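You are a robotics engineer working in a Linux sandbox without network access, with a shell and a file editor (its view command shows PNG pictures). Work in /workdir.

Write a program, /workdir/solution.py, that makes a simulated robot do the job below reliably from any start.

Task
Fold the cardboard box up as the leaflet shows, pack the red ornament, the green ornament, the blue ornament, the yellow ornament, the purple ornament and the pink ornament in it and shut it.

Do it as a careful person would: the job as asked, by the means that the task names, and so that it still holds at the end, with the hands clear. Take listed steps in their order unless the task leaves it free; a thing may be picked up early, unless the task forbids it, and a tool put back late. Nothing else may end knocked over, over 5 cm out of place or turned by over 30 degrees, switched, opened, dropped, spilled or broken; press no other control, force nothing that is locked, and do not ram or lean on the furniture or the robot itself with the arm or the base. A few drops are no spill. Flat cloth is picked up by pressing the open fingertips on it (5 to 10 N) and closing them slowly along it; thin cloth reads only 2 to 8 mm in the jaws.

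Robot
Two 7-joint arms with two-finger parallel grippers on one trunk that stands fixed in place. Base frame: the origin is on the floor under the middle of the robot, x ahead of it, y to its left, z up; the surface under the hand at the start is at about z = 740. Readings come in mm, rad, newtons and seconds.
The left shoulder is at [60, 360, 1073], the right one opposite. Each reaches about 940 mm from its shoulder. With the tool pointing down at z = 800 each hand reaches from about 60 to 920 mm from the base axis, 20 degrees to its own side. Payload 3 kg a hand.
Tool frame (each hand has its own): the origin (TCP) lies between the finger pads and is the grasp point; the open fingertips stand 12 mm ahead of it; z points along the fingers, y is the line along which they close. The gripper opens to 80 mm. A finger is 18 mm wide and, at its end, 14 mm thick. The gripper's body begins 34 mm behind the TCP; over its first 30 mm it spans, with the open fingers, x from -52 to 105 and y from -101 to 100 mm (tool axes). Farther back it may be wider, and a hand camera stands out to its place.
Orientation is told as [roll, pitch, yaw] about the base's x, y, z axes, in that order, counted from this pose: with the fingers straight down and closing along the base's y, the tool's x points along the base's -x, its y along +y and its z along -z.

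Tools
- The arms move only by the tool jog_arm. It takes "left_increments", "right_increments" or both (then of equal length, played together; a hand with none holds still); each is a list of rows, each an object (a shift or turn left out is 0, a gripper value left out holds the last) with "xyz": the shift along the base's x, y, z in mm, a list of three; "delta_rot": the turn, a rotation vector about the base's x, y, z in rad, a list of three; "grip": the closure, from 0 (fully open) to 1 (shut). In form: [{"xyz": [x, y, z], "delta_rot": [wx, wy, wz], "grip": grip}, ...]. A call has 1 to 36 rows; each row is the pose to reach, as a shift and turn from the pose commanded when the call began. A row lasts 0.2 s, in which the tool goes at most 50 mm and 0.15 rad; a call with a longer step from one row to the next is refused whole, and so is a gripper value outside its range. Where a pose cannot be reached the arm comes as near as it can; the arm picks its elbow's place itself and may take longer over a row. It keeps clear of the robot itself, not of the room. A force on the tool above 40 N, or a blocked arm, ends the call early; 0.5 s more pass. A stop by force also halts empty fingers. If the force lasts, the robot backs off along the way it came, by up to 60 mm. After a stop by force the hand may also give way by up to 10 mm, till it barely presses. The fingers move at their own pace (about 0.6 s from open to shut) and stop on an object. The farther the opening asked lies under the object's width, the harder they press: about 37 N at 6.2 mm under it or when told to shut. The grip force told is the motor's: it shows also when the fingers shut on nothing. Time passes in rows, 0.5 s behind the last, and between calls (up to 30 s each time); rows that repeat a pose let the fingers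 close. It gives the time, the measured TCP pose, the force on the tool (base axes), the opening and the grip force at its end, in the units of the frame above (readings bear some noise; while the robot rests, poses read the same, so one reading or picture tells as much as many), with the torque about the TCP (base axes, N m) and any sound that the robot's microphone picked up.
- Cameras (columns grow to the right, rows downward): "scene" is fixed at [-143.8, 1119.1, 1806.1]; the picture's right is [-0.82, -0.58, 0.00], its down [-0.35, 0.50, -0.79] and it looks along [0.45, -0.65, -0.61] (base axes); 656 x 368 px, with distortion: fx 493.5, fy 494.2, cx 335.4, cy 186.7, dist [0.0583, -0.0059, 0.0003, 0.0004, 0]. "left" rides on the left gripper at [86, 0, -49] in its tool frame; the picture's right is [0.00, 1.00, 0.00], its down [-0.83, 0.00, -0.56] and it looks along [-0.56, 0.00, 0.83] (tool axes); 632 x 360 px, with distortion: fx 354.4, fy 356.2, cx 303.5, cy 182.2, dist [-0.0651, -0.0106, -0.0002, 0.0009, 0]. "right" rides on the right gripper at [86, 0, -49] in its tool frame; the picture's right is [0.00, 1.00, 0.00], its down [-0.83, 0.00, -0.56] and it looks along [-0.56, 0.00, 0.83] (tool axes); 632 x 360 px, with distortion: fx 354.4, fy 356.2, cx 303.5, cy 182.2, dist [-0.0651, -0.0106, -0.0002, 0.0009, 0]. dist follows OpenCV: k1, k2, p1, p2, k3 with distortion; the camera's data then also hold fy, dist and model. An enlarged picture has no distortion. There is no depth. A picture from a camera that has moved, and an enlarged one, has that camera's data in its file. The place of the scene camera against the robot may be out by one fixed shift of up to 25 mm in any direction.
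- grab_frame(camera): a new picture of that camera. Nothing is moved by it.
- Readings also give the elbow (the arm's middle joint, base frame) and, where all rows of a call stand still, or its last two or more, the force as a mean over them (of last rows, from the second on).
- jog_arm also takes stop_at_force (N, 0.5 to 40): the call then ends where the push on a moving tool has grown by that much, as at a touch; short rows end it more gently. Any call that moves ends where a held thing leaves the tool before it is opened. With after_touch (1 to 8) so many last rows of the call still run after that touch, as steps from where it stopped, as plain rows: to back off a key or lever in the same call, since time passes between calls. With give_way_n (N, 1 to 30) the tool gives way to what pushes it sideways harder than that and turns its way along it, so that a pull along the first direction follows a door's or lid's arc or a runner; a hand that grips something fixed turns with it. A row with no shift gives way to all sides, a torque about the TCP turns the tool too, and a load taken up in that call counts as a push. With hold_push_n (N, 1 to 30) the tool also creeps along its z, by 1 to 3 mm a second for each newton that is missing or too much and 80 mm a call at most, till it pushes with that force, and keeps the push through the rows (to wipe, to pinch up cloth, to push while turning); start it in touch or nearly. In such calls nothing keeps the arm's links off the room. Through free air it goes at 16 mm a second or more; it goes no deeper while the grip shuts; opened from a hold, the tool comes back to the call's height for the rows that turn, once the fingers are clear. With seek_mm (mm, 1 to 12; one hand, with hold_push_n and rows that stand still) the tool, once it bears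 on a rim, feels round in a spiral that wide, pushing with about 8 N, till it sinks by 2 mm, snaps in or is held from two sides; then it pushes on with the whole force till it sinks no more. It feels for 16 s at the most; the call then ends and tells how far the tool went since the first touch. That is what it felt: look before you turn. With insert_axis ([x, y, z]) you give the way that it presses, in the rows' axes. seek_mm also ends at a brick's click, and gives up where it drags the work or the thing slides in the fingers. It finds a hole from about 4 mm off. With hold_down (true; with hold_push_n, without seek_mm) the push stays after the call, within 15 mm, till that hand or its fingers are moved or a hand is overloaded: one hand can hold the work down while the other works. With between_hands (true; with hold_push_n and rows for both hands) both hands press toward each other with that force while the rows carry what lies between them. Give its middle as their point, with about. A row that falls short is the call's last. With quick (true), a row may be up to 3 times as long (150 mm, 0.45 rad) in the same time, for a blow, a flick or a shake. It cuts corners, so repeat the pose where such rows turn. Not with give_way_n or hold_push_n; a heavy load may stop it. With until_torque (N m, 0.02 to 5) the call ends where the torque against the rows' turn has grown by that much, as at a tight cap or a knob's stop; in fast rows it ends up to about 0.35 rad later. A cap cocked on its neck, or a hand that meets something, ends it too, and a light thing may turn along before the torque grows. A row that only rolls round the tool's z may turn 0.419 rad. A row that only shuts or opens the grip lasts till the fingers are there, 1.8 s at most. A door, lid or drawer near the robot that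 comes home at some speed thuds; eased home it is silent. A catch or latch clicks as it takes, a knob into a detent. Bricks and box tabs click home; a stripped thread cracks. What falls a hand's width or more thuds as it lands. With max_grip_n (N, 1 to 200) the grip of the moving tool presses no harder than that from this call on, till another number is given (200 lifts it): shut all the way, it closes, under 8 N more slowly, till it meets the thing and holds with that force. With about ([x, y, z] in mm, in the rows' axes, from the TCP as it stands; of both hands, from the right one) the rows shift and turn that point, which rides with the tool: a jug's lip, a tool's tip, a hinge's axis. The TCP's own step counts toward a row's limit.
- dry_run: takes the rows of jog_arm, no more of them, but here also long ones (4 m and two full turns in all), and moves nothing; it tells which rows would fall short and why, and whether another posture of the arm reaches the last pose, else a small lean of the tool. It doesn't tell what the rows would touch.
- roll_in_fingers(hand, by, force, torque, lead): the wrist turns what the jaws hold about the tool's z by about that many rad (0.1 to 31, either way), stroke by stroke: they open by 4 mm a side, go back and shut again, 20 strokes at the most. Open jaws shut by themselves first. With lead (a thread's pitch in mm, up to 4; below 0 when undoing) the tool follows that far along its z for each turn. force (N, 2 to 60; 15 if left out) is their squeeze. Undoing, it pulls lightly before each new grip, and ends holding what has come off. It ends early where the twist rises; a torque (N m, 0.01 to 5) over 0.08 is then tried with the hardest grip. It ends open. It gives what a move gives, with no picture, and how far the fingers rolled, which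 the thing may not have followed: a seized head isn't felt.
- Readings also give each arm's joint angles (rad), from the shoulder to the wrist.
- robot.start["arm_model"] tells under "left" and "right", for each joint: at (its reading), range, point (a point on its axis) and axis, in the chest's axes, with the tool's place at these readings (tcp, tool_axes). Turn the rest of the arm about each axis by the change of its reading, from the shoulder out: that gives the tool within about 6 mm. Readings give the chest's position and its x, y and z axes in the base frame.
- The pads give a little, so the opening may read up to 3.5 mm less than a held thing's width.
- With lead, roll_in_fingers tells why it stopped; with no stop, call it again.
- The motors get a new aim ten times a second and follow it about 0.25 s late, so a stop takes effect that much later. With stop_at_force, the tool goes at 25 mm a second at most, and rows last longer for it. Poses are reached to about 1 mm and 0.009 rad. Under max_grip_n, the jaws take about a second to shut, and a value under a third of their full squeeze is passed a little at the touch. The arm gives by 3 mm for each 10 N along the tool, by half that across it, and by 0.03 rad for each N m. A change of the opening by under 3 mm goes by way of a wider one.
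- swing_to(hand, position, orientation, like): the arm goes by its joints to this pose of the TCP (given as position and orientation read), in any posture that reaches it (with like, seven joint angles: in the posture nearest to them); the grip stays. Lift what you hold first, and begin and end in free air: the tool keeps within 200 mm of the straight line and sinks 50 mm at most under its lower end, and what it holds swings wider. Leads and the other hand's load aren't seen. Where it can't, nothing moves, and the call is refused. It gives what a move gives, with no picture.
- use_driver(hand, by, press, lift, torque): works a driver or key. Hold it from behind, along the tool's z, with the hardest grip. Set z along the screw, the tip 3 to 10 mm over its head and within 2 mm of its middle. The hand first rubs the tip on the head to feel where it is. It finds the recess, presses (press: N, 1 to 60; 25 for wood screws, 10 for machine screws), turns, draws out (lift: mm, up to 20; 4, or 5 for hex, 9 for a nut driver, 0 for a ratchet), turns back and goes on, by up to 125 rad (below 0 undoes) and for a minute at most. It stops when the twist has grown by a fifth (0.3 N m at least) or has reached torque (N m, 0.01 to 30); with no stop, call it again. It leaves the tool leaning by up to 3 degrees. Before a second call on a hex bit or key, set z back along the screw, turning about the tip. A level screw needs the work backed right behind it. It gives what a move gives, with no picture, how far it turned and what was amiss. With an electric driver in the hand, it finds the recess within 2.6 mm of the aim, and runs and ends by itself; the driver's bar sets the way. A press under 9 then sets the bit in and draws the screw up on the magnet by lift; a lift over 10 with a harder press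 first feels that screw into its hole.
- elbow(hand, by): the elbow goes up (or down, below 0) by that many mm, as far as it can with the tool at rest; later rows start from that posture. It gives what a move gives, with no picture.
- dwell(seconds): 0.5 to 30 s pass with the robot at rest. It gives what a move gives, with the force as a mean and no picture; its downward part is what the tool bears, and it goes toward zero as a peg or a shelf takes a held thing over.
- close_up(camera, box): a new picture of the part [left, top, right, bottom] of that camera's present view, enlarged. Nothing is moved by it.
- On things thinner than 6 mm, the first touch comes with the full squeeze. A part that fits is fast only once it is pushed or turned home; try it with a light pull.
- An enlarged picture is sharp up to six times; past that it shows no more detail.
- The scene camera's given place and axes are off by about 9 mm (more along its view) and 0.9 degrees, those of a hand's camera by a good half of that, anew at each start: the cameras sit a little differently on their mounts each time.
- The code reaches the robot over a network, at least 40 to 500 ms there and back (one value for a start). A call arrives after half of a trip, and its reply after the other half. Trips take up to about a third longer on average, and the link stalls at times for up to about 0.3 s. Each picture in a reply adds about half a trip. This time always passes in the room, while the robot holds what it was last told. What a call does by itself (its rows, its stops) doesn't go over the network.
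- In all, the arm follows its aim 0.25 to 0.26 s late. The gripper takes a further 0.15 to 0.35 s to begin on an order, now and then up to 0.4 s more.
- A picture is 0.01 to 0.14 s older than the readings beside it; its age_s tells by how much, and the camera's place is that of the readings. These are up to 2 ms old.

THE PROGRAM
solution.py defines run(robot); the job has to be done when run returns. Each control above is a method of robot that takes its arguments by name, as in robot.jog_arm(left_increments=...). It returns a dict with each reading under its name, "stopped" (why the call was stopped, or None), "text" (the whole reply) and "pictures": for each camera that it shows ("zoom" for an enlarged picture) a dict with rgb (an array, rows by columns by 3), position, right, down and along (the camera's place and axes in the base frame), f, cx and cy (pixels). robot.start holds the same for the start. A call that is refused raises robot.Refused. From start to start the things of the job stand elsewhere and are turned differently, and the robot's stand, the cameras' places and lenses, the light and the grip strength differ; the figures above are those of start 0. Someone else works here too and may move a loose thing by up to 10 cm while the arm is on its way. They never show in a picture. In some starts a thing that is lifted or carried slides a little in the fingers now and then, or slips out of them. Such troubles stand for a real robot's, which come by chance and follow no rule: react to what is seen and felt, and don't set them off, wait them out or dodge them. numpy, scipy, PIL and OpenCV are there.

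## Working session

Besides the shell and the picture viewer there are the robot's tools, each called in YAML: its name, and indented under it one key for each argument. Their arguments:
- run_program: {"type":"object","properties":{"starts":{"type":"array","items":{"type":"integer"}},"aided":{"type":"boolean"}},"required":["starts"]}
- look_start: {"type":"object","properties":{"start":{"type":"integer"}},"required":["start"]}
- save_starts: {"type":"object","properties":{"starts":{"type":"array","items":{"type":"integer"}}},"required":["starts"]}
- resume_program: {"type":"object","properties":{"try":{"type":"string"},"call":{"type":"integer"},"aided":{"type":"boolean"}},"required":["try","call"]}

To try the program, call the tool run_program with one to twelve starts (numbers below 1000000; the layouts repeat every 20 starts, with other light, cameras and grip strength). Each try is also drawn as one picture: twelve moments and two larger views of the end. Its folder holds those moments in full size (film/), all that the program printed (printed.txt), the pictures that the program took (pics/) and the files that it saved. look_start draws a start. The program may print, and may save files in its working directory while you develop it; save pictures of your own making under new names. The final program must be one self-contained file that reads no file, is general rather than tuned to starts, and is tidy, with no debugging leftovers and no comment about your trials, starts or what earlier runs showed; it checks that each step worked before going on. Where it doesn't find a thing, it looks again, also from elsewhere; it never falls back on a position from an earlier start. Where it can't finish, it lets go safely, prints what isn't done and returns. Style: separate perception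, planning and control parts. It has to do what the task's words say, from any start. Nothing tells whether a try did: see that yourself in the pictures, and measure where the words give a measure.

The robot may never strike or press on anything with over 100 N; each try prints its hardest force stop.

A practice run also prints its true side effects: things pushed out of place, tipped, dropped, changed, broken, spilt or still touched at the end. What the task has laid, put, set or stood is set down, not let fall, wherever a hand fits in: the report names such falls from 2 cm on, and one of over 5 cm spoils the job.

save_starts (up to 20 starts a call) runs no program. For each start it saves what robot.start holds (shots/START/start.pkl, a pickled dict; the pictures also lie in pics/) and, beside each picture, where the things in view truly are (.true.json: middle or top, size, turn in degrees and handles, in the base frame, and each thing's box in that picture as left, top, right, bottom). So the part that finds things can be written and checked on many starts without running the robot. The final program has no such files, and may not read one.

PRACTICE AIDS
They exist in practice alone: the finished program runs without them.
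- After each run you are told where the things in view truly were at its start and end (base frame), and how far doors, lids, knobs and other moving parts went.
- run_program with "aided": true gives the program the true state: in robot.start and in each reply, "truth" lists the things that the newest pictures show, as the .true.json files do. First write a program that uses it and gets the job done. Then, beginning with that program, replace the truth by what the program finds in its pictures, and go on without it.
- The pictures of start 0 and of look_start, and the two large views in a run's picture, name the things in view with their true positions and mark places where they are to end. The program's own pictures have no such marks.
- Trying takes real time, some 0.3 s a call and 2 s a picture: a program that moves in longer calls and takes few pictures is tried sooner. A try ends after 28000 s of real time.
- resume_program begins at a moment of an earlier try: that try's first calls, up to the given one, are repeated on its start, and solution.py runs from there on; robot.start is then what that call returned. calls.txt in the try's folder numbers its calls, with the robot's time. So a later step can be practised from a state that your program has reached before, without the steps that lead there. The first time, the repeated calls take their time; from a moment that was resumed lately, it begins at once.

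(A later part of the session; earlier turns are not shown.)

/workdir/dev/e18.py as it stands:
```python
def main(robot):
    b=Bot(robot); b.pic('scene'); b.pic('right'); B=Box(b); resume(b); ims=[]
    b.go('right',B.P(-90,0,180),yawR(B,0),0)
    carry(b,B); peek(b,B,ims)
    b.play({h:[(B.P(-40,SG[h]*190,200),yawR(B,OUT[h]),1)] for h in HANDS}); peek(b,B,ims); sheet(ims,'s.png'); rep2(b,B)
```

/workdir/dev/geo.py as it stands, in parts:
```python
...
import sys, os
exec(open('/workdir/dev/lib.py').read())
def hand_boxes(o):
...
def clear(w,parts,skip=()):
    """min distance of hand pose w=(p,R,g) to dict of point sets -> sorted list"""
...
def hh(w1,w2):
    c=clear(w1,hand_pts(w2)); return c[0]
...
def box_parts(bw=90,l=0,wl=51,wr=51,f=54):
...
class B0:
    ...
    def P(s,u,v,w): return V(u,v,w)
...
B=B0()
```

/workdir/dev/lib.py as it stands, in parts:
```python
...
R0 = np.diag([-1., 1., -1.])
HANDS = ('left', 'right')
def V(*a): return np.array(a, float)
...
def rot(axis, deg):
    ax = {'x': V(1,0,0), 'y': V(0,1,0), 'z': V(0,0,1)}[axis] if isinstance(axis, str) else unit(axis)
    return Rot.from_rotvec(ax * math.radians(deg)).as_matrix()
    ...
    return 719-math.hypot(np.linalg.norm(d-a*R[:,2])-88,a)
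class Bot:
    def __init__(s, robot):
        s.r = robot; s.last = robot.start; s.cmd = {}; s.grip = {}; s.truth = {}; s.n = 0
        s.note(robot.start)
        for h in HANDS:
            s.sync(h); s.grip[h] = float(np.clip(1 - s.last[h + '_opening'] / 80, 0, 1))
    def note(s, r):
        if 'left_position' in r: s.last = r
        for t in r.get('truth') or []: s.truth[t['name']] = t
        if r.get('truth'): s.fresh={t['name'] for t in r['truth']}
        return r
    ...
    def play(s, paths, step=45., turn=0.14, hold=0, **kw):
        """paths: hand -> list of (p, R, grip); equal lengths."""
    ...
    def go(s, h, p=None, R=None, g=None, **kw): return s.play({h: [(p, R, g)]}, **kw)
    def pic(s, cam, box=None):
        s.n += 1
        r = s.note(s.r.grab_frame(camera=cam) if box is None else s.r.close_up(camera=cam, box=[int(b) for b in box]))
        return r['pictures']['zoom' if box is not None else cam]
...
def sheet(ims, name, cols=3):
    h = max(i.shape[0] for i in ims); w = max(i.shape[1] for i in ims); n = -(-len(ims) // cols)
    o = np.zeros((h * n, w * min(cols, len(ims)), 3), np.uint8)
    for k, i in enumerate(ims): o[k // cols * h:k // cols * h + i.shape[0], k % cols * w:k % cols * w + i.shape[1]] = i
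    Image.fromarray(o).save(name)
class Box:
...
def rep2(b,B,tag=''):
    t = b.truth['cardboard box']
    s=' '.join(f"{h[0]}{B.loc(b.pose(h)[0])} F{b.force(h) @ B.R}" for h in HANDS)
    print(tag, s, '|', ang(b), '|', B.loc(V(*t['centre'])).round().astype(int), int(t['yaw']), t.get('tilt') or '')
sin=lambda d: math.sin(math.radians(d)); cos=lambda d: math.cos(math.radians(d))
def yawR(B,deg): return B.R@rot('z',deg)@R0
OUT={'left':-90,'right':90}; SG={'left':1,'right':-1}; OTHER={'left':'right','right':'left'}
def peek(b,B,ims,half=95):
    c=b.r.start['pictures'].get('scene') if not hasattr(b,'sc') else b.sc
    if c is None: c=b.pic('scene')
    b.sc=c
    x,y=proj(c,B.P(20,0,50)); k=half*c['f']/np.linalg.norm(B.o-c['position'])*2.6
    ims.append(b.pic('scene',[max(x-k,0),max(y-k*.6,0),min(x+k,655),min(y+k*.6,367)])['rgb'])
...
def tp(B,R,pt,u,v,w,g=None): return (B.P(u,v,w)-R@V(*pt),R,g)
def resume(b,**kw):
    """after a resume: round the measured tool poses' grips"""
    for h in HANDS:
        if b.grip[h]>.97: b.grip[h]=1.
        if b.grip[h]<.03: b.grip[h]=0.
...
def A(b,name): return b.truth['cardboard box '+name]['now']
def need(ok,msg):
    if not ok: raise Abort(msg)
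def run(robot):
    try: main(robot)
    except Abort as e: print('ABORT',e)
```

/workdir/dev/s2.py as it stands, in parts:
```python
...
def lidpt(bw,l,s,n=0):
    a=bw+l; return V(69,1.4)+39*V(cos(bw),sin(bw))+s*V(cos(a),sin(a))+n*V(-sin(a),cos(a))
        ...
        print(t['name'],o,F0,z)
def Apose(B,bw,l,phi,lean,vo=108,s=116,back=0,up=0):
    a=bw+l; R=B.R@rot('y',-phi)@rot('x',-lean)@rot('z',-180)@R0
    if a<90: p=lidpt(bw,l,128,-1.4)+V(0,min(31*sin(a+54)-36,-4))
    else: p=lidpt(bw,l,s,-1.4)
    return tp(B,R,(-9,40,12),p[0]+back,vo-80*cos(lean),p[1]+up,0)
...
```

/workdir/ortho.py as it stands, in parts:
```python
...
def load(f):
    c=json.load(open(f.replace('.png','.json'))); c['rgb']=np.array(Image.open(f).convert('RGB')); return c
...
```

```bash
cd /workdir && python3 - <<'EOF'
s=open('/workdir/dev/s2.py').read()
s=s[:s.index('def Apose')]+'''def Apose(B,bw,l,phi,lean,vi=35,back=0,up=0,f=60,r=9):
    a=bw+l; R=B.R@rot('y',-phi)@rot('x',-lean)@rot('z',-180)@R0; C=lidpt(bw,l,128)
    d=min(a+f,180+phi); p=C+r*V(cos(d),sin(d))+1.4*V(sin(d),-cos(d))
    return tp(B,R,(-9,40,12),p[0]+back,vi,p[1]+up,0)
def Bpose(B,bw,l,phi,v,s=97,n=19,lean=20):
    p=lidpt(bw,l,s,n); R=B.R@rot('y',-phi)@rot('x',lean)@rot('z',90)@R0
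    return tp(B,R,(-9,0,12),p[0],-v,p[1],1)
def stop_front(B,du=0,w=25): return tp(B,B.R@rot('y',-20)@R0,(-9,0,12),-70.4-du,0,w,0)
PUSH=((19,0,5),(24,0,11),(29,0,17),(34,0,22),(38,0,25))
def Ac(B,l,vo,up=0):
    lean=np.interp(l,[38,74],[25,21]); return Apose(B,90,l,np.interp(l,[38,74],[0,27]),lean,vo-80*cos(lean),up=up)
def Bc(B,l,v): return Bpose(B,90,l,np.interp(l,[38,74],[-20,12]),v)
def carry(b,B,bw0=41):
    b.play({'right':[stop_front(B,15,w) for w in (110,55,30)]+[stop_front(B,1)],'left':[Apose(B,bw0,0,0,0,back=15,up=u) for u in (70,30,10,0)]},hold=1)
    b.play({'left':[Apose(B,bw,l,0,0) for bw,l in zip(np.linspace(bw0,82,7),np.linspace(0,6,7))]+[Apose(B,88,8,0,0),Apose(B,90,13,0,0)]},hold=1); rep2(b,B,'103')
    b.play({'left':[Apose(B,90,*k) for k in PUSH]},hold=1); rep2(b,B,'128')
    b.play({'right':[stop_front(B,15),stop_front(B,40,60),(B.P(-110,-110,110),yawR(B,45),1),(B.P(-50,-150,120),yawR(B,90),1),Bc(B,38,112)]},hold=1); rep2(b,B,'beside')
    b.play({'left':[Ac(B,38,v) for v in (104,98,92,87,83,80.5)],'right':[Bc(B,38,v) for v in (104,98,92,87,83,80.5)]},hold=2); rep2(b,B,'squeeze'); need(A(b,'left lid wing')>80,'lw')
    for L in ((42,46,50),(55,60),(65,70,74)):
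        b.play({'left':[Ac(B,l,80.5) for l in L],'right':[Bc(B,l,80.5) for l in L]},hold=1); rep2(b,B,90+L[-1])
    b.play({'left':[Ac(B,74,v) for v in (84,90)],'right':[Bc(B,74,v) for v in (84,90)]},hold=1); rep2(b,B,'open')
    b.play({'left':[Ac(B,74,90,u) for u in (5,10,20,50)],'right':[Bc(B,74,v) for v in (95,100,110,120)]},step=10,hold=1); rep2(b,B,'free')
'''
open('/workdir/dev/s2.py','w').write(s)
EOF
cat > /tmp/t1.py <<'EOF'
exec(open('/workdir/dev/geo.py').read()); exec(open('/workdir/dev/s2.py').read())
def show(tag,L,R,ps): print(tag,hh(L,R),'L',clear(L,ps)[:4],'R',clear(R,ps)[:3])
for bw,l in ((41,0),(70,5),(90,13)): show((bw,l),Apose(B,bw,l,0,0),stop_front(B),box_parts(bw,l,f=60))
for k in PUSH[::2]: show(k,Apose(B,90,*k),stop_front(B),box_parts(90,k[0],f=60))
for v,t in ((108,51),(82.5,90)): show(v,Ac(B,38,v),Bc(B,38,v),box_parts(90,38,t,t))
for l in (50,60,74): show(l,Ac(B,l,82.5),Bc(B,l,82.5),box_parts(90,l,90,90))
for l in (38,50,60,74):
    p,R,g=Ac(B,l,82.5); a=90+l
    print([ (round((q-V(69,0,40.4))@V(cos(a),0,sin(a))),round((q-V(69,0,40.4))@V(-sin(a),0,cos(a)))) for q in (p+R@V(-9,-40,12),p+R@V(9,-40,12))])
EOF
python3 /tmp/t1.py; ./mk dev/st.py dev/s2.py dev/e18.py
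```

```text
(41, 0) (220.5, 'block', 'block') L [(0.1, 'f+', 'flap'), (8.1, 'f+', 'lid'), (24.4, 'body', 'flap'), (27.7, 'cam', 'flap')] R [(0.3, 'f+', 'front'), (0.3, 'f-', 'front'), (26.6, 'f+', 'sideL')]
(70, 5) (157.0, 'block', 'wrist') L [(0.5, 'f+', 'flap'), (7.0, 'f+', 'lid'), (29.7, 'f-', 'wingL'), (30.8, 'body', 'flap')] R [(0.3, 'f+', 'front'), (0.3, 'f-', 'front'), (26.6, 'f+', 'sideL')]
(90, 13) (83.8, 'block', 'wrist') L [(0.4, 'f+', 'flap'), (3.7, 'f+', 'lid'), (29.7, 'f-', 'wingL'), (33.2, 'f-', 'lid')] R [(0.3, 'f+', 'front'), (0.3, 'f-', 'front'), (26.6, 'f+', 'sideL')]
(19, 0, 5) (69.7, 'block', 'wrist') L [(0.3, 'f+', 'flap'), (2.7, 'f+', 'lid'), (24.4, 'f-', 'wingL'), (32.7, 'f-', 'lid')] R [(0.3, 'f+', 'front'), (0.3, 'f-', 'front'), (26.6, 'f+', 'sideL')]
(29, 0, 17) (48.3, 'block', 'wrist') L [(0.2, 'f+', 'flap'), (1.0, 'f+', 'lid'), (11.3, 'f-', 'wingL'), (29.5, 'f-', 'lid')] R [(0.3, 'f+', 'front'), (0.3, 'f-', 'front'), (26.6, 'f+', 'sideL')]
(38, 0, 25) (35.1, 'block', 'wrist') L [(0.2, 'f+', 'flap'), (0.7, 'f+', 'lid'), (4.9, 'f-', 'wingL'), (26.6, 'body', 'lid')] R [(0.3, 'f+', 'front'), (0.3, 'f-', 'front'), (23.1, 'block', 'flap')]
108 (93.2, 'body', 'block') L [(0.4, 'f+', 'flap'), (0.9, 'f+', 'lid'), (5.4, 'f-', 'wingL'), (26.8, 'body', 'lid')] R [(5.4, 'f+', 'wingR'), (6.9, 'f-', 'wingR'), (27.7, 'f-', 'lid')]
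82.5 (45.6, 'body', 'block') L [(-0.6, 'f-', 'wingL'), (0.5, 'f+', 'flap'), (1.0, 'f+', 'lid'), (7.3, 'f-', 'lid')] R [(-0.7, 'f+', 'wingR'), (-0.6, 'f-', 'wingR'), (3.7, 'f-', 'lid')]
50 (42.9, 'body', 'block') L [(-0.6, 'f-', 'wingL'), (0.1, 'f+', 'flap'), (0.6, 'f+', 'lid'), (7.1, 'f-', 'lid')] R [(-0.7, 'f+', 'wingR'), (-0.7, 'f-', 'wingR'), (3.9, 'f-', 'lid')]
60 (40.7, 'body', 'block') L [(-0.7, 'f-', 'wingL'), (0.3, 'f+', 'flap'), (0.5, 'f+', 'lid'), (6.8, 'f-', 'lid')] R [(-0.7, 'f-', 'wingR'), (-0.6, 'f+', 'wingR'), (4.0, 'f-', 'lid')]
74 (37.7, 'body', 'block') L [(-0.5, 'f-', 'wingL'), (0.3, 'f+', 'flap'), (0.7, 'f+', 'lid'), (5.3, 'f-', 'sideL')] R [(-0.7, 'f+', 'wingR'), (-0.6, 'f-', 'wingR'), (3.8, 'f+', 'sideR')]
[(108, 27), (97, 13)]
[(111, 27), (99, 13)]
[(113, 27), (101, 14)]
[(116, 26), (103, 14)]
```

resume_program:
  try: "048_start0"
  call: 182
  aided: true

```text
start 0: the program ran to its end; ended at 349 s after 11 calls; force stops 0; side effects: ornament box right dust is still touched; ornament box left dust is still touched; picture: runs/056_start0/film.png
truly, at the start (base frame, mm): cardboard box middle [513.0, 139.0, 741.0], turned -89.0 degrees; red ornament middle [434.0, -52.0, 754.0], turned -90.0 degrees; cardboard box inside top [515.0, 139.0, 743.0], turned -89.0 degrees; green ornament middle [434.0, -128.0, 754.0], turned -73.0 degrees; blue ornament middle [510.0, -52.0, 754.0], turned -56.0 degrees; yellow ornament middle [510.0, -128.0, 754.0], turned -39.0 degrees; purple ornament middle [586.0, -52.0, 754.0], turned -22.0 degrees; pink ornament middle [586.0, -128.0, 754.0], turned -5.0 degrees; cardboard box left side middle [512.0, 245.0, 741.0], turned to 0.0 degrees (shut 90.0, open 0.0); cardboard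 box left front ear middle [422.0, 244.0, 741.0], turned to 0.0 degrees (shut 90.0, open 0.0); cardboard box left back ear middle [600.0, 246.0, 741.0], turned to 0.0 degrees (shut 90.0, open 0.0); blue t-shirt middle [477.0, -310.0, 766.0]; cardboard box front wall middle [424.0, 138.0, 741.0], turned to -0.0 degrees (shut 90.0, open 0.0); cardboard box back wall middle [602.0, 140.0, 741.0], turned to -0.0 degrees (shut 90.0, open 0.0); cardboard box wall top middle [402.0, 138.0, 741.0], turned to -0.0 degrees (shut 90.0, open 0.0); folded red t-shirt middle [713.0, -272.0, 770.0], turned -89.0 degrees
truly, at the end (base frame, mm): cardboard box middle [509.0, 125.0, 742.0], turned -87.0 degrees; red ornament middle [538.0, 133.0, 751.0], turned -87.0 degrees; cardboard box inside top [511.0, 125.0, 743.0], turned -87.0 degrees; green ornament middle [542.0, 79.0, 751.0], turned -70.0 degrees; blue ornament middle [480.0, 128.0, 751.0], turned -52.0 degrees; purple ornament middle [532.0, 176.0, 752.0], turned -17.0 degrees; pink ornament middle [492.0, 86.0, 751.0], turned 0.0 degrees; cardboard box right lid wing middle [515.0, 45.0, 788.0], turned to 98.5 degrees (shut 90.0, open 0.0); cardboard box lid flap middle [444.0, 121.0, 813.0], turned to 53.8 degrees (shut 90.0, open 0.0); cardboard box right side middle [514.0, 39.0, 761.0], turned to 90.1 degrees (shut 90.0, open 0.0); cardboard box wall top middle [443.0, 121.0, 781.0], turned to 82.5 degrees (shut 90.0, open 0.0); cardboard box left lid wing middle [505.0, 207.0, 789.0], turned to 87.8 degrees (shut 90.0, open 0.0); cardboard box inner wall middle [447.0, 121.0, 763.0], turned to 96.4 degrees (shut 90.0, open 0.0); cardboard box front wall middle [440.0, 121.0, 762.0], turned to 89.3 degrees (shut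 90.0, open 0.0); cardboard box lid middle [517.0, 125.0, 801.0], turned to 70.5 degrees (shut 90.0, open 0.0); cardboard box left side middle [504.0, 211.0, 762.0], turned to 89.8 degrees (shut 90.0, open 0.0)
truly, parts that move: cardboard box left side turns from 90 (shut) to 0 (open) degrees: 0 at the start, 0 to 89.9 on the way, 89.8 at the end; cardboard box left front ear turns from 90 (shut) to 0 (open) degrees: 0 at the start, 0 to 0 on the way, 0 at the end; cardboard box left back ear turns from 90 (shut) to 0 (open) degrees: 0 at the start, 0 to 95.5 on the way, 95.5 at the end; cardboard box front wall turns from 90 (shut) to 0 (open) degrees: -0 at the start, -0 to 89.3 on the way, 89.3 at the end; cardboard box back wall turns from 90 (shut) to 0 (open) degrees: -0 at the start, -0 to 41.4 on the way, 41.4 at the end; cardboard box wall top turns from 90 (shut) to 0 (open) degrees: -0 at the start, -0 to 82.5 on the way, 82.5 at the end; cardboard box lid flap turns from 90 (shut) to 0 (open) degrees: 53.6 at the start, 53.6 to 56.3 on the way, 53.8 at the end; cardboard box lid turns from 90 (shut) to 0 (open) degrees: -0.2 at the start, -0.2 to 70.5 on the way, 70.5 at the end
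103 l[ 39.9  75.6 182.3] F[0.5 0.2 1.1] r[-84.7  -0.   32.8] F[-0.7 -0.8 -0.6] | bw?41 fw:89 iw:96 lbe?96 llw:51 ls:90 l:12 lf:56 rbe?99 rlw?51 rs:90 wt:82 | [-1  0  1] -89 
128 l[ -9.   76.2 138.2] F[-0.8 -0.3  2.3] r[-84.8   0.2  32.7] F[-0.2 -0.5  0.6] | bw?41 fw:89 iw:96 lbe?96 llw:51 ls:90 l:36 lf:56 rbe?99 rlw?51 rs:90 wt:82 | [ 0 -1  1] -89 
beside l[ -9.3  76.8 138.1] F[-1.1  0.8  3. ] r[  -3.8 -124.8  113.7] F[ 0.5 -0.   0.7] | bw?41 fw?89 iw?96 lbe?96 llw:51 ls:90 l:37 lf:55 rbe:99 rlw:50 rs:90 wt:82 | [0 0 1] -89 
squeeze l[ -9.5  50.2 137.6] F[-0.3  4.4  1.3] r[ -3.4 -94.3 112.9] F[-0.6 -4.6 -0.6] | bw?41 fw?89 iw?96 lbe?96 llw:88 ls:90 l:37 lf:54 rbe:99 rlw:100 rs:90 wt:82 | [ 5 -2  1] -88 
140 l[-28.2  49.6 118.9] F[-2.4  4.9  4.4] r[-16.6 -94.3  95. ] F[ 0.8 -4.  -1.9] | bw?41 fw?89 iw:96 lbe?96 llw:87 ls:90 l:49 lf:54 rbe?99 rlw:100 rs:90 wt:82 | [ 4 -2  1] -87 
150 l[-41.4  49.7 101.6] F[-0.8  3.8  1.6] r[-25.2 -93.9  80.3] F[ 0.5 -3.2 -2. ] | bw?41 fw?89 iw:96 lbe?96 llw:87 ls:90 l:59 lf:54 rbe?99 rlw:100 rs:90 wt:82 | [ 4 -1  2] -87 
  # 11 left hand out of reach, approached as far as the arm can: row 3 (row 3: joint 6 at its end (1 is at the shoulder); short by 7.0 mm and 0.035 rad)
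ABORT reach
```

```bash
cd /workdir; python3 - <<'EOF'
import pickle,numpy as np
s=pickle.load(open('shots/0/start.pkl','rb'))
print(s.keys())
import pprint; pprint.pprint(s['arm_model'],width=200)
for k in range(10):
    s=pickle.load(open(f'shots/{k}/start.pkl','rb')); print(s['left_position'],s['left_joint angles'],s['right_joint angles'],s['chest position'])
EOF
cat runs/056_start0/calls.txt | tail -3
```

```text
dict_keys(['stopped', 'text', 'clock', 'left_position', 'left_orientation', 'left_wrist_force', 'left_wrist_torque', 'left_opening', 'left_grasp_force', 'left_joint angles', 'left_elbow', 'right_position', 'right_orientation', 'right_wrist_force', 'right_wrist_torque', 'right_opening', 'right_grasp_force', 'right_joint angles', 'right_elbow', 'chest position', 'chest axes', 'pictures', 'arm_model'])
{'left': {'at': [0.21468, -0.10612, 0.08116, 2.45411, 0.01204, 0.79325, 0.28658],
          'axis': [[0.0, 0.0, -1.0], [0.2131, 0.977, 0.0], [0.1035, -0.0226, -0.9944], [0.2911, 0.9567, 0.0086], [-0.6836, 0.2017, 0.7015], [0.283, 0.9591, 0.0], [-0.0001, 0.0, 1.0]],
          'point': [[60.0, 360.0, 0.0], [60.0, 360.0, 0.0], [27.3, 367.1, 314.2], [105.7, 343.2, 322.9], [423.5, 248.4, 112.4], [423.5, 248.4, 112.4], [507.9, 223.5, 5.4]],
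          'range': [[-2.86234, 2.86234], [-1.72788, 1.72788], [-2.86234, 2.86234], [0.10472, 3.03687], [-2.86234, 2.86234], [-0.57596, 3.12414], [-3.64774, 2.07694]],
          'slides': [False, False, False, False, False, False, False],
          'tcp': [507.9, 223.5, -94.6],
          'tool_axes': [[-1.0, 0.0003, -0.0001], [0.0003, 1.0, 0.0], [0.0001, 0.0, -1.0]]},
 'right': {'at': [0.08727, -0.02566, 0.02007, 2.26456, 0.00052, 0.90286, 0.10716],
           'axis': [[0.0, 0.0, 1.0], [-0.0871, 0.9962, 0.0], [-0.0256, -0.0022, 0.9997], [-0.107, 0.9943, -0.0005], [0.7806, 0.0837, -0.6194], [-0.1066, 0.9943, 0.0], [0.0, 0.0, -1.0]],
           'point': [[60.0, -360.0, 0.0], [60.0, -360.0, 0.0], [51.9, -360.7, 315.9], [133.9, -351.9, 318.0], [484.5, -314.3, 144.9], [484.5, -314.3, 144.9], [572.0, -304.9, 37.9]],
           'range': [[-2.86234, 2.86234], [-1.72788, 1.72788], [-2.86234, 2.86234], [0.10472, 3.03687], [-2.86234, 2.86234], [-0.57596, 3.12414], [-3.64774, 2.07694]],
           'slides': [False, False, False, False, False, False, False],
           'tcp': [572.0, -304.9, -62.1],
           'tool_axes': [[-1.0, 0.0004, 0.0], [0.0004, 1.0, 0.0], [0.0, 0.0, -1.0]]}}
[508.0, 223.1, 978.4] [0.215, -0.106, 0.08, 2.454, 0.012, 0.792, 0.286] [0.087, -0.026, 0.019, 2.264, 0.0, 0.902, 0.106] [-0.1, -0.2, 1073.0]
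[633.3, 271.5, 1065.6] [0.072, 0.101, 0.086, 1.957, -0.009, 1.084, 0.159] [0.103, 0.176, 0.077, 2.098, -0.017, 0.867, 0.192] [-0.1, -0.1, 1073.0]
[544.1, 150.6, 1038.8] [0.302, -0.026, 0.105, 2.187, 0.003, 0.981, 0.405] [0.042, 0.086, -0.012, 2.217, 0.002, 0.84, 0.028] [-0.1, 0.1, 1073.0]
[563.9, 221.1, 1075.6] [0.188, -0.077, 0.079, 2.149, 0.007, 1.07, 0.264] [0.222, -0.059, 0.084, 2.265, 0.007, 0.935, 0.302] [-0.1, -0.1, 1073.1]
[539.8, 232.7, 1046.2] [0.14, -0.126, 0.117, 2.281, 0.017, 0.986, 0.246] [0.168, -0.346, 0.124, 2.461, 0.049, 1.023, 0.26] [-0.2, -0.0, 1073.1]
[569.2, 295.9, 1064.8] [0.073, -0.094, 0.051, 2.197, 0.005, 1.038, 0.12] [0.103, 0.096, 0.084, 2.066, -0.01, 0.979, 0.192] [-0.1, 0.0, 1072.8]
[559.1, 151.2, 1065.1] [0.311, -0.014, 0.086, 2.101, 0.002, 1.054, 0.394] [0.099, -0.106, 0.098, 2.185, 0.012, 1.063, 0.192] [0.2, 0.1, 1073.0]
[554.2, 293.7, 1003.4] [0.091, -0.061, 0.042, 2.328, 0.003, 0.874, 0.129] [0.075, 0.0, 0.012, 2.243, 0.0, 0.899, 0.087] [0.0, -0.1, 1073.0]
[554.3, 233.3, 990.4] [0.154, -0.009, 0.098, 2.304, 0.002, 0.846, 0.25] [0.124, -0.279, 0.15, 2.344, 0.047, 1.073, 0.246] [0.0, -0.1, 1072.9]
[539.8, 180.2, 1016.2] [0.257, -0.04, 0.101, 2.267, 0.005, 0.915, 0.354] [0.202, -0.091, 0.091, 2.354, 0.01, 0.878, 0.288] [0.2, 0.0, 1072.8]
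191 346.4 s jog_arm
192 347.6 s jog_arm
193 348.8 s jog_arm
```

```bash
cd /workdir && python3 - <<'EOF'
import json,glob
for k in range(10):
    T={}
    for f in glob.glob(f'shots/{k}/pics/*.true.json'):
        for t in json.load(open(f))['things']: T[t['name']]=t
    b=T['cardboard box']; o=[t['centre'][:2] for n,t in T.items() if n.endswith('ornament')]
    print(k,b['centre'][:2],b['yaw']+90,'orn x',sorted({p[0] for p in o}),'y',sorted({p[1] for p in o}),[(n[:14],t.get('centre',t.get('top'))[:2]) for n,t in T.items() if 'cardboard' not in n and 'ornament' not in n])
EOF
python3 -c "
from PIL import Image
ims=[Image.open(f'/workdir/shots/{k}/pics/000_scene.png').convert('RGB').resize((492,276)) for k in range(10)]
o=Image.new('RGB',(492*3,276*4))
for k,i in enumerate(ims): o.paste(i,(k%3*492,k//3*276))
o.save('/workdir/m.png')"
```

```text
0 [513.0, 139.0] 1.0 orn x [434.0, 510.0, 586.0] y [-128.0, -52.0] [('blue t-shirt', [477.0, -310.0]), ('folded red t-s', [713.0, -272.0])]
1 [458.0, 119.0] -12.0 orn x [376.0, 380.0, 452.0, 456.0, 528.0, 532.0] y [-163.0, -159.0, -155.0, -87.0, -83.0, -79.0] [('folded red t-s', [657.0, -318.0]), ('blue t-shirt', [427.0, -360.0]), ('drying board', [454.0, -121.0]), ('grey tray', [418.0, -360.0])]
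2 [386.0, 134.0] 18.0 orn x [334.0, 410.0, 486.0] y [-128.0, -52.0] [('folded red t-s', [607.0, -268.0]), ('blue t-shirt', [377.0, -310.0])]
3 [524.0, 150.0] -6.0 orn x [423.0, 499.0, 575.0] y [-124.0, -48.0] [('blue t-shirt', [477.0, -310.0]), ('grey tray', [468.0, -310.0]), ('drying board', [499.0, -86.0]), ('folded red t-s', [707.0, -268.0])]
4 [391.0, 154.0] 8.0 orn x [364.0, 372.0, 439.0, 448.0, 515.0, 523.0] y [-116.0, -107.0, -99.0, -40.0, -32.0, -23.0] [('blue t-shirt', [377.0, -310.0]), ('folded red t-s', [613.0, -272.0]), ('grey tray', [368.0, -310.0])]
5 [609.0, 150.0] 13.0 orn x [454.0, 462.0, 530.0, 538.0, 606.0, 613.0] y [-125.0, -117.0, -109.0, -49.0, -41.0, -34.0] [('blue t-shirt', [577.0, -310.0]), ('grey tray', [568.0, -310.0]), ('folded red t-s', [807.0, -268.0]), ('green t-shirt', [601.0, 434.0])]
6 [388.0, 148.0] -13.0 orn x [402.0, 403.0, 479.0, 554.0, 555.0] y [-123.0, -122.0, -121.0, -47.0, -46.0, -45.0] [('folded red t-s', [657.0, -268.0]), ('blue t-shirt', [427.0, -310.0])]
7 [459.0, 135.0] 10.0 orn x [410.0, 419.0, 485.0, 494.0, 561.0, 570.0] y [-119.0, -110.0, -102.0, -44.0, -35.0, -26.0] [('folded red t-s', [657.0, -268.0]), ('blue t-shirt', [427.0, -310.0]), ('green t-shirt', [451.0, 434.0])]
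8 [412.0, 119.0] -5.0 orn x [418.0, 421.0, 494.0, 497.0, 570.0, 573.0] y [-169.0, -166.0, -163.0, -93.0, -90.0, -87.0] [('green t-shirt', [451.0, 384.0]), ('cream tray', [460.0, 385.0])]
9 [432.0, 150.0] 12.0 orn x [418.0, 419.0, 494.0, 495.0, 570.0, 571.0] y [-121.0, -120.0, -119.0, -45.0, -44.0, -43.0] [('blue t-shirt', [427.0, -310.0]), ('folded red t-s', [657.0, -268.0]), ('grey tray', [418.0, -310.0])]
```

View /workdir/m.png

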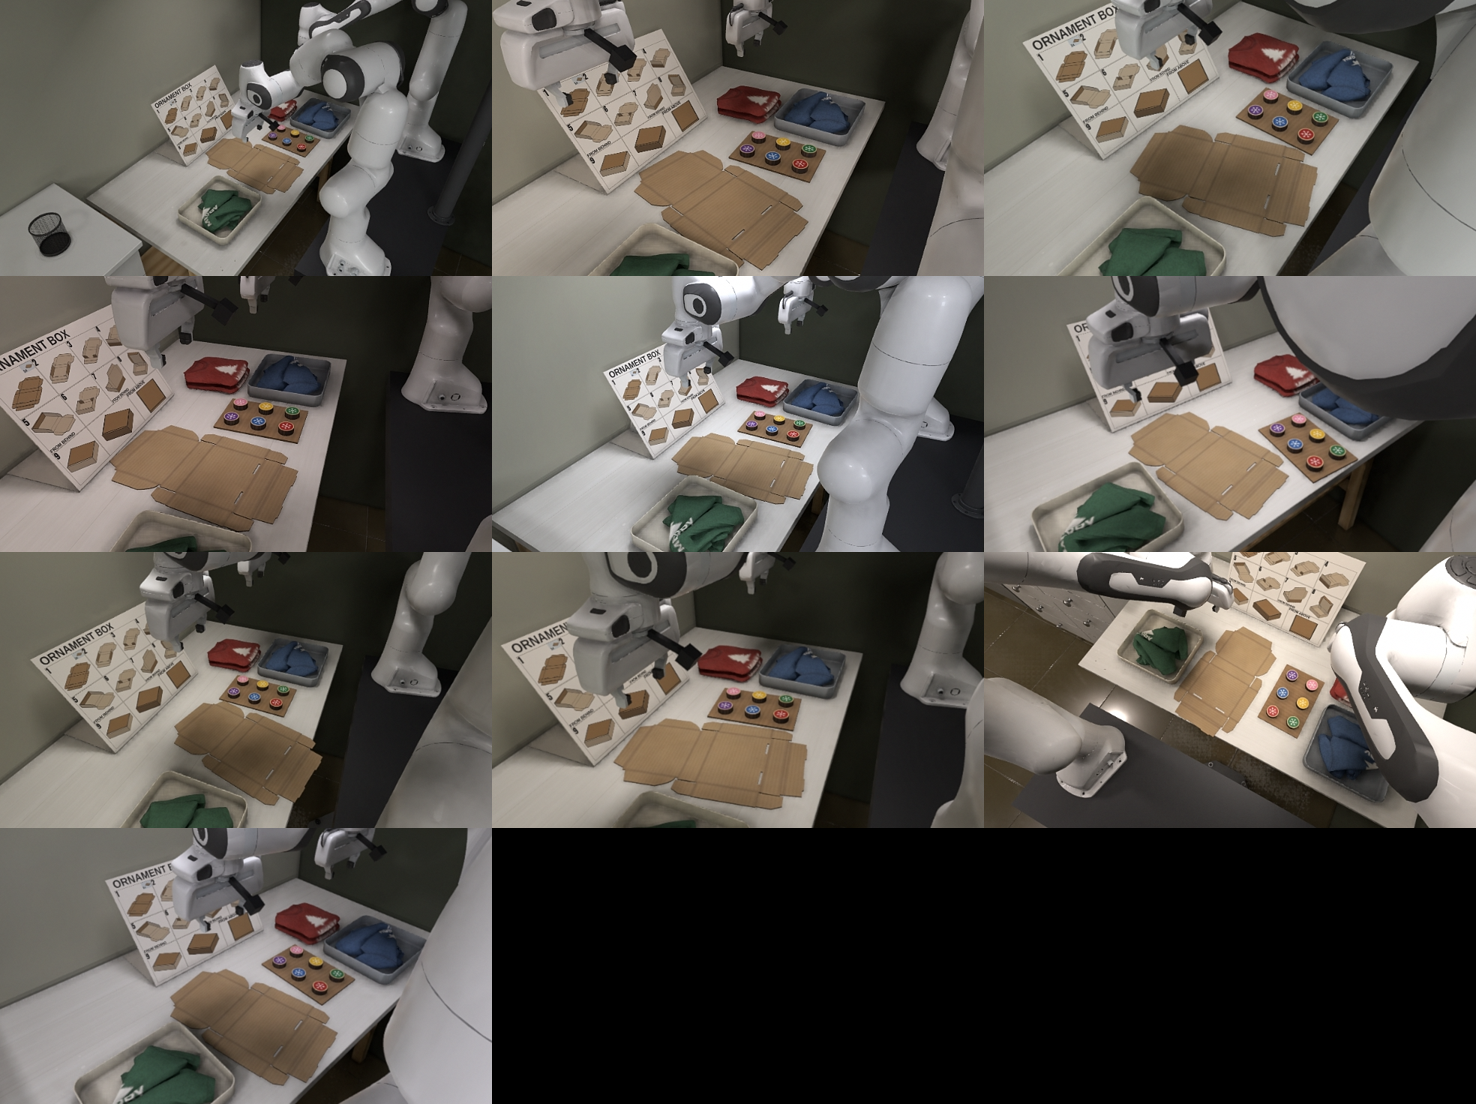

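```bash
cd /workdir && python3 - <<'EOF'
s=open('/workdir/dev/s2.py').read()
s=s.replace("return Apose(B,90,l,np.interp(l,[38,74],[0,27]),lean,vo-80*cos(lean),up=up)","return Apose(B,90,l,np.interp(l,[38,74],[0,12]),lean,vo-80*cos(lean),up=up,r=np.interp(l,[38,74],[9,2]))")
s=s.replace("(104,98,92,87,83,80.5)]","(104,98,92,87,83,80)]").replace("80.5) for l in L","80) for l in L")
open('/workdir/dev/s2.py','w').write(s)
s=open('/workdir/dev/lib.py').read()
s=s.replace("        if 'left_position' in r: s.last = r\n","        if 'left_position' in r: s.last = r; LOG.append({k:v for k,v in r.items() if k.startswith(('left_','right_'))})\n").replace("class Bot:","LOG=[]\nclass Bot:")
s=s.replace("    except Abort as e: print('ABORT',e)","    except Abort as e: print('ABORT',e)\n    pickle.dump(LOG,open('log.pkl','wb'))")
open('/workdir/dev/lib.py','w').write(s)
EOF
cat > dev/e18.py <<'EOF'
def main(robot):
    b=Bot(robot); b.pic('scene'); b.pic('right'); B=Box(b); resume(b); ims=[]
    b.go('right',B.P(-90,0,180),yawR(B,0),0)
    carry(b,B); peek(b,B,ims)
    b.play({h:[(B.P(-40,SG[h]*190,200),yawR(B,OUT[h]),1)] for h in HANDS}); rep2(b,B); b.note(robot.dwell(seconds=6)); peek(b,B,ims); sheet(ims,'s.png'); rep2(b,B)
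EOF
./mk dev/st.py dev/s2.py dev/e18.py
```

```text
(no output)
```

resume_program:
  try: "048_start0"
  call: 182
  aided: true

```text
start 0: the program ran to its end; ended at 362 s after 18 calls; force stops 0; side effects: none; picture: runs/057_start0/film.png
truly, at the start (base frame, mm): cardboard box middle [513.0, 139.0, 741.0], turned -89.0 degrees; red ornament middle [434.0, -52.0, 754.0], turned -90.0 degrees; cardboard box inside top [515.0, 139.0, 743.0], turned -89.0 degrees; green ornament middle [434.0, -128.0, 754.0], turned -73.0 degrees; blue ornament middle [510.0, -52.0, 754.0], turned -56.0 degrees; yellow ornament middle [510.0, -128.0, 754.0], turned -39.0 degrees; purple ornament middle [586.0, -52.0, 754.0], turned -22.0 degrees; pink ornament middle [586.0, -128.0, 754.0], turned -5.0 degrees; cardboard box left side middle [512.0, 245.0, 741.0], turned to 0.0 degrees (shut 90.0, open 0.0); cardboard box left front ear middle [422.0, 244.0, 741.0], turned to 0.0 degrees (shut 90.0, open 0.0); cardboard box left back ear middle [600.0, 246.0, 741.0], turned to 0.0 degrees (shut 90.0, open 0.0); blue t-shirt middle [477.0, -310.0, 766.0]; cardboard box front wall middle [424.0, 138.0, 741.0], turned to -0.0 degrees (shut 90.0, open 0.0); cardboard box back wall middle [602.0, 140.0, 741.0], turned to -0.0 degrees (shut 90.0, open 0.0); cardboard box wall top middle [402.0, 138.0, 741.0], turned to -0.0 degrees (shut 90.0, open 0.0); folded red t-shirt middle [713.0, -272.0, 770.0], turned -89.0 degrees
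truly, at the end (base frame, mm): cardboard box middle [513.0, 126.0, 741.0], turned -91.0 degrees; red ornament middle [542.0, 133.0, 751.0], turned -90.0 degrees; cardboard box inside top [515.0, 126.0, 743.0], turned -91.0 degrees; green ornament middle [543.0, 79.0, 751.0], turned -74.0 degrees; blue ornament middle [485.0, 132.0, 751.0], turned -56.0 degrees; yellow ornament middle [510.0, -128.0, 754.0], turned -39.0 degrees; purple ornament middle [539.0, 176.0, 751.0], turned -21.0 degrees; pink ornament middle [494.0, 89.0, 751.0], turned -5.0 degrees; cardboard box right lid wing middle [513.0, 43.0, 786.0], turned to 87.2 degrees (shut 90.0, open 0.0); cardboard box left lid wing middle [514.0, 208.0, 786.0], turned to 86.9 degrees (shut 90.0, open 0.0); drying board middle [510.0, -90.0, 743.0], turned -90.0 degrees; cardboard box right side middle [512.0, 39.0, 761.0], turned to 90.0 degrees (shut 90.0, open 0.0); cardboard box left side middle [514.0, 212.0, 761.0], turned to 89.6 degrees (shut 90.0, open 0.0); green t-shirt middle [501.0, 434.0, 766.0]; cardboard box left front ear middle [448.0, 189.0, 761.0], turned to 89.5 degrees (shut 90.0, open 0.0); cardboard box lid flap middle [447.0, 126.0, 808.0], turned to 53.8 degrees (shut 90.0, open 0.0)
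truly, parts that move: cardboard box left side turns from 90 (shut) to 0 (open) degrees: 0 at the start, 0 to 89.9 on the way, 89.6 at the end; cardboard box left front ear turns from 90 (shut) to 0 (open) degrees: 0 at the start, 0 to 89.5 on the way, 89.5 at the end; cardboard box left back ear turns from 90 (shut) to 0 (open) degrees: 0 at the start, 0 to 95.5 on the way, 95.5 at the end; cardboard box front wall turns from 90 (shut) to 0 (open) degrees: -0 at the start, -0 to 89.3 on the way, 89.3 at the end; cardboard box back wall turns from 90 (shut) to 0 (open) degrees: -0 at the start, -0 to 41.4 on the way, 41.4 at the end; cardboard box wall top turns from 90 (shut) to 0 (open) degrees: -0 at the start, -0 to 82.5 on the way, 82.5 at the end; cardboard box lid flap turns from 90 (shut) to 0 (open) degrees: 53.6 at the start, 53.6 to 59.6 on the way, 53.8 at the end; cardboard box lid turns from 90 (shut) to 0 (open) degrees: -0.2 at the start, -0.2 to 72.6 on the way, 72.6 at the end
103 l[ 40.3  75.7 182.7] F[0.3 0.1 1.5] r[-85.   -0.1  33.2] F[-0.9 -0.8 -0.6] | bw?41 fw:89 iw:96 lbe?96 llw:51 ls:90 l:11 lf:60 rbe?99 rlw?51 rs:90 wt:82 | [-2  0  1] -89 
128 l[ -9.6  76.2 138.1] F[-1.1  1.3  2.5] r[-85.3  -0.   32.3] F[0.7 0.5 0.7] | bw?41 fw:89 iw:96 lbe?96 llw:51 ls:90 l:37 lf:56 rbe?99 rlw?51 rs:90 wt:82 | [ 0 -1  1] -89 
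beside l[ -9.4  75.9 137.9] F[-1.1  0.1  3.2] r[  -3.5 -124.4  113.5] F[0.2 0.1 0. ] | bw?41 fw?89 iw?96 lbe?96 llw:51 ls:90 l:38 lf:55 rbe:99 rlw:50 rs:90 wt:82 | [ 0 -2  1] -89 
squeeze l[ -9.5  50.  137.5] F[-0.7  4.9  2.6] r[ -4.  -93.4 112.4] F[ 0.6 -5.7 -0.8] | bw?41 fw?89 iw?96 lbe?96 llw:86 ls:90 l:37 lf:54 rbe:99 rlw:104 rs:90 wt:82 | [ 4 -3  1] -87 
140 l[-26.   49.7 119.3] F[-2.6  3.4  5.5] r[-16.4 -93.6  95.1] F[ 0.9 -4.3 -2.8] | bw?41 fw?89 iw:96 lbe?96 llw:87 ls:90 l:49 lf:54 rbe?99 rlw:103 rs:90 wt:82 | [ 5 -3  2] -87 
150 l[-37.3  49.5 102.5] F[-2.5  3.8  3.6] r[-25.1 -93.3  80.1] F[ 1.7 -3.9 -3. ] | bw?41 fw?89 iw:96 lbe?96 llw:87 ls:90 l:58 lf:54 rbe?99 rlw:104 rs:90 wt:82 | [ 6 -3  2] -88 
164 l[-46.6  48.8  75.7] F[-0.9  5.4  2.7] r[-32.1 -93.3  55.5] F[ 2.1 -5.1 -1.7] | bw?41 fw:89 iw:96 lbe?96 llw:87 ls?90 l:72 lf:54 rbe?99 rlw:104 rs:90 wt:82 | [ 8 -3  1] -90 
open l[-46.9  56.7  74.8] F[ 0.6 -0.   0.3] r[ -32.6 -101.7   56.9] F[ 0.3 -1.  -0.3] | bw?41 fw:89 iw:96 lbe?96 llw:87 ls:90 l?72 lf:54 rbe?99 rlw:87 rs:90 wt:82 | [8 1 1] -91 
free l[-46.2  57.6 125.7] F[ 0.3 -0.4  0.2] r[ -32.4 -132.2   56.9] F[ 0.5 -0.4  0. ] | bw?41 fw?89 iw:96 lbe?96 llw:87 ls?90 l:73 lf:54 rbe?99 rlw:87 rs:90 wt:82 | [8 1 1] -91 
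 l[-40.6 190.6 200.7] F[-0.3 -1.1  0.2] r[ -42.6 -189.5  198.9] F[0.5 0.1 0. ] | bw?41 fw?89 iw?96 lbe?96 lfe:90 llw:87 ls:90 l?73 lf:54 rbe?99 rlw:87 rs:90 wt?82 | [8 1 1] -91 
 l[-40.5 190.4 200.6] F[-0.2  0.1  0.6] r[ -42.4 -189.4  198.9] F[ 0.4  0.6 -1. ] | bw?41 fw?89 iw?96 lbe?96 lfe:90 llw:87 ls:90 l?73 lf:54 rbe?99 rlw:87 rs:90 wt?82 | [8 1 1] -91
```

```bash
cd /workdir && cp runs/057_start0/log.pkl /tmp/log057.pkl; tail -9 runs/057_start0/calls.txt; cat >> dev/s2.py <<'EOF'
def stop_back(B,du=0,w=35): return tp(B,B.R@rot('y',12)@rot('z',-180)@R0,(-9,0,12),70.4+du,0,w,0)
def pusher(B,l,f,r=16,du=0,up=0):
    d=90+l+f; p=lidpt(90,l,128)+r*V(cos(d),sin(d))+1.4*V(sin(d),-cos(d))
    return tp(B,B.R@rot('y',-12)@R0,(-9,0,12),p[0]+du,0,p[1]+up,0)
def presser(B,l,up=0):
    p=lidpt(90,l,116,-1.4); return tp(B,B.R@rot('y',-12)@R0,(9,0,12),p[0],0,p[1]+up,0)
def tuck(b,B,l0=73):
    b.play({'left':[(B.P(100,60,150),stop_back(B)[1],0),stop_back(B,6,90),stop_back(B,6),stop_back(B)],'right':[(B.P(-120,-60,150),pusher(B,l0,54)[1],0),pusher(B,l0,54,du=-30,up=40),pusher(B,l0,54,du=-30),pusher(B,l0,54,du=-20)]},hold=1)
    b.play({'right':[pusher(B,l0,54,du=d) for d in (-15,-10,-5,0)]+[pusher(B,l0,f) for f in (65,75,85)]},hold=1); rep2(b,B,'85')
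    b.play({'right':[pusher(B,l0,95,du=2),pusher(B,l0,105,du=4)]},hold=2); rep2(b,B,'105')
    b.play({'right':[pusher(B,l,103,du=4) for l in (75,77,79.5)]},hold=2); rep2(b,B,'down')
    b.play({'right':[pusher(B,79.5,103,du=-2),pusher(B,79.5,103,du=-12),pusher(B,79.5,103,du=-14,up=30)]},hold=1); rep2(b,B,'off')
    b.play({'right':[presser(B,79,15)]+[presser(B,l) for l in (79,82,85,88,90,90.7)]},hold=10); rep2(b,B,'shut')
    b.play({'right':[presser(B,90,10),presser(B,90,60)],'left':[stop_back(B,10),stop_back(B,15,90)]},hold=1); rep2(b,B,'clear')
EOF
cat > dev/e20.py <<'EOF'
def main(robot):
    b=Bot(robot); b.pic('left'); b.pic('right'); B=Box(b); resume(b); ims=[]; B.o=B.P(4,0,0)
    tuck(b,B)
    b.play({h:[(B.P(-40,SG[h]*190,200),yawR(B,OUT[h]),1)] for h in HANDS}); rep2(b,B); b.note(robot.dwell(seconds=10)); peek(b,B,ims,60); ims.append(b.pic('right')['rgb']); sheet(ims,'s.png'); rep2(b,B)
EOF
./mk dev/st.py dev/s2.py dev/e20.py
```

```text
192 347.6 s jog_arm
193 349.0 s jog_arm
194 350.2 s jog_arm
195 352.4 s jog_arm
196 352.4 s grab_frame
197 352.6 s close_up
198 355.7 s jog_arm
199 362.3 s dwell
200 362.4 s close_up
```

resume_program:
  try: "057_start0"
  call: 198
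  aided: true

```text
start 0: the program ran to its end; ended at 368 s after 8 calls; force stops 0; side effects: none; picture: runs/058_start0/film.png
truly, at the start (base frame, mm): cardboard box middle [513.0, 139.0, 741.0], turned -89.0 degrees; red ornament middle [434.0, -52.0, 754.0], turned -90.0 degrees; cardboard box inside top [515.0, 139.0, 743.0], turned -89.0 degrees; green ornament middle [434.0, -128.0, 754.0], turned -73.0 degrees; blue ornament middle [510.0, -52.0, 754.0], turned -56.0 degrees; yellow ornament middle [510.0, -128.0, 754.0], turned -39.0 degrees; purple ornament middle [586.0, -52.0, 754.0], turned -22.0 degrees; pink ornament middle [586.0, -128.0, 754.0], turned -5.0 degrees; cardboard box left side middle [512.0, 245.0, 741.0], turned to 0.0 degrees (shut 90.0, open 0.0); cardboard box left front ear middle [422.0, 244.0, 741.0], turned to 0.0 degrees (shut 90.0, open 0.0); cardboard box left back ear middle [600.0, 246.0, 741.0], turned to 0.0 degrees (shut 90.0, open 0.0); blue t-shirt middle [477.0, -310.0, 766.0]; cardboard box front wall middle [424.0, 138.0, 741.0], turned to -0.0 degrees (shut 90.0, open 0.0); cardboard box back wall middle [602.0, 140.0, 741.0], turned to -0.0 degrees (shut 90.0, open 0.0); cardboard box wall top middle [402.0, 138.0, 741.0], turned to -0.0 degrees (shut 90.0, open 0.0); folded red t-shirt middle [713.0, -272.0, 770.0], turned -89.0 degrees
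truly, at the end (base frame, mm): cardboard box middle [519.0, 127.0, 741.0], turned -91.0 degrees; blue ornament middle [490.0, 134.0, 751.0], turned -57.0 degrees; cardboard box back wall middle [588.0, 126.0, 761.0], turned to 90.7 degrees (shut 90.0, open 0.0); cardboard box lid flap middle [460.0, 128.0, 784.0], turned to 95.7 degrees (shut 90.0, open 0.0); cardboard box wall top middle [453.0, 129.0, 781.0], turned to 82.5 degrees (shut 90.0, open 0.0); cardboard box front wall middle [450.0, 129.0, 761.0], turned to 89.2 degrees (shut 90.0, open 0.0); cardboard box inner wall middle [457.0, 129.0, 762.0], turned to 96.4 degrees (shut 90.0, open 0.0); cardboard box left back ear middle [584.0, 191.0, 761.0], turned to 95.5 degrees (shut 90.0, open 0.0); cardboard box lid middle [524.0, 127.0, 790.0], turned to 80.7 degrees (shut 90.0, open 0.0); cardboard box right lid wing middle [518.0, 45.0, 776.0], turned to 87.2 degrees (shut 90.0, open 0.0); cardboard box left lid wing middle [521.0, 210.0, 776.0], turned to 86.9 degrees (shut 90.0, open 0.0); cardboard box right side middle [518.0, 41.0, 761.0], turned to 90.0 degrees (shut 90.0, open 0.0); cardboard box left side middle [521.0, 214.0, 761.0], turned to 89.6 degrees (shut 90.0, open 0.0); drying board middle [510.0, -90.0, 743.0], turned -90.0 degrees; box leaflet middle [886.0, 114.0, 873.0], turned -89.0 degrees; green t-shirt middle [501.0, 434.0, 766.0]
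truly, parts that move: cardboard box left side turns from 90 (shut) to 0 (open) degrees: 0 at the start, 0 to 89.9 on the way, 89.6 at the end; cardboard box left front ear turns from 90 (shut) to 0 (open) degrees: 0 at the start, 0 to 0 on the way, 0 at the end; cardboard box left back ear turns from 90 (shut) to 0 (open) degrees: 0 at the start, 0 to 95.6 on the way, 95.5 at the end; cardboard box front wall turns from 90 (shut) to 0 (open) degrees: -0 at the start, -0 to 89.3 on the way, 89.2 at the end; cardboard box back wall turns from 90 (shut) to 0 (open) degrees: -0 at the start, -0 to 90.9 on the way, 90.7 at the end; cardboard box wall top turns from 90 (shut) to 0 (open) degrees: -0 at the start, -0 to 82.5 on the way, 82.5 at the end; cardboard box lid flap turns from 90 (shut) to 0 (open) degrees: 53.6 at the start, 53.6 to 98.7 on the way, 95.7 at the end; cardboard box lid turns from 90 (shut) to 0 (open) degrees: -0.2 at the start, -0.2 to 80.7 on the way, 80.7 at the end
85 l[84.2  0.5 44.7] F[ 2.1 -0.9 -0.2] r[-71.7  -0.4  74.3] F[-3.5  0.9  1.3] | bw:91 fw:89 iw:96 lbe:96 llw?87 ls?90 l:74 lf:69 rbe:99 rlw?87 rs?90 wt:82 | [3 0 1] -91 
105 l[85.8  1.  45.1] F[ 6.3 -1.2 -1.4] r[-64.6   0.1  72. ] F[-6.8 -0.3  1.1] | bw:91 fw:89 iw:96 lbe:96 llw?87 ls?90 l:74 lf:97 rbe:99 rlw?87 rs?90 wt:82 | [5 0 1] -91 
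down l[85.6  0.9 45.1] F[ 6.  -0.3 -0.3] r[-66.2   0.   57.1] F[-5.7  0.5  1.4] | bw:91 fw:89 iw:96 lbe:96 llw?87 ls?90 l:80 lf:99 rbe:99 rlw?87 rs?90 wt:82 | [4 0 1] -91 
off l[83.7  0.4 44.3] F[0.1 0.  0. ] r[-80.5   0.5  87.3] F[ 0.3  0.1 -0.6] | bw:91 fw:89 iw:96 lbe:96 llw?87 ls?90 l:81 lf:96 rbe:99 rlw?87 rs?90 wt:82 | [2 0 1] -91 
  # 8 right hand out of reach, approached as far as the arm can: row 1 (row 1: the arm would meet the other arm; short by 39.0 mm and 0.0 rad)
ABORT reach
```

```bash
cd /workdir && python3 - <<'EOF'
s=open('/workdir/dev/s2.py').read()
s=s[:s.index("    b.play({'right':[pusher(B,l0,95,du=2)")]+'''    b.play({'right':[pusher(B,l0,95,du=4),pusher(B,l0,105,du=6.5)]},hold=2); rep2(b,B,'105')
    b.play({'right':[pusher(B,l,103,du=6.5) for l in (75,77,79.5)]},hold=1); rep2(b,B,'down')
    b.play({'right':[pusher(B,79.5,103,du=-2),pusher(B,79.5,103,du=-12),pusher(B,79.5,103,du=-14,up=30)]},hold=1); rep2(b,B,'off')
    b.play({'left':[stop_back(B,10),stop_back(B,15,90),(B.P(100,200,180),yawR(B,-120),0)]})
    b.play({'right':[presser(B,79,15)]+[presser(B,l) for l in (79,82,85,88,90,91)]},hold=10); rep2(b,B,'shut')
    b.play({'right':[presser(B,90,10),presser(B,90,60)]},hold=1); rep2(b,B,'clear')
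'''
open('/workdir/dev/s2.py','w').write(s)
EOF
./mk dev/st.py dev/s2.py dev/e20.py
```

```text
(no output)
```

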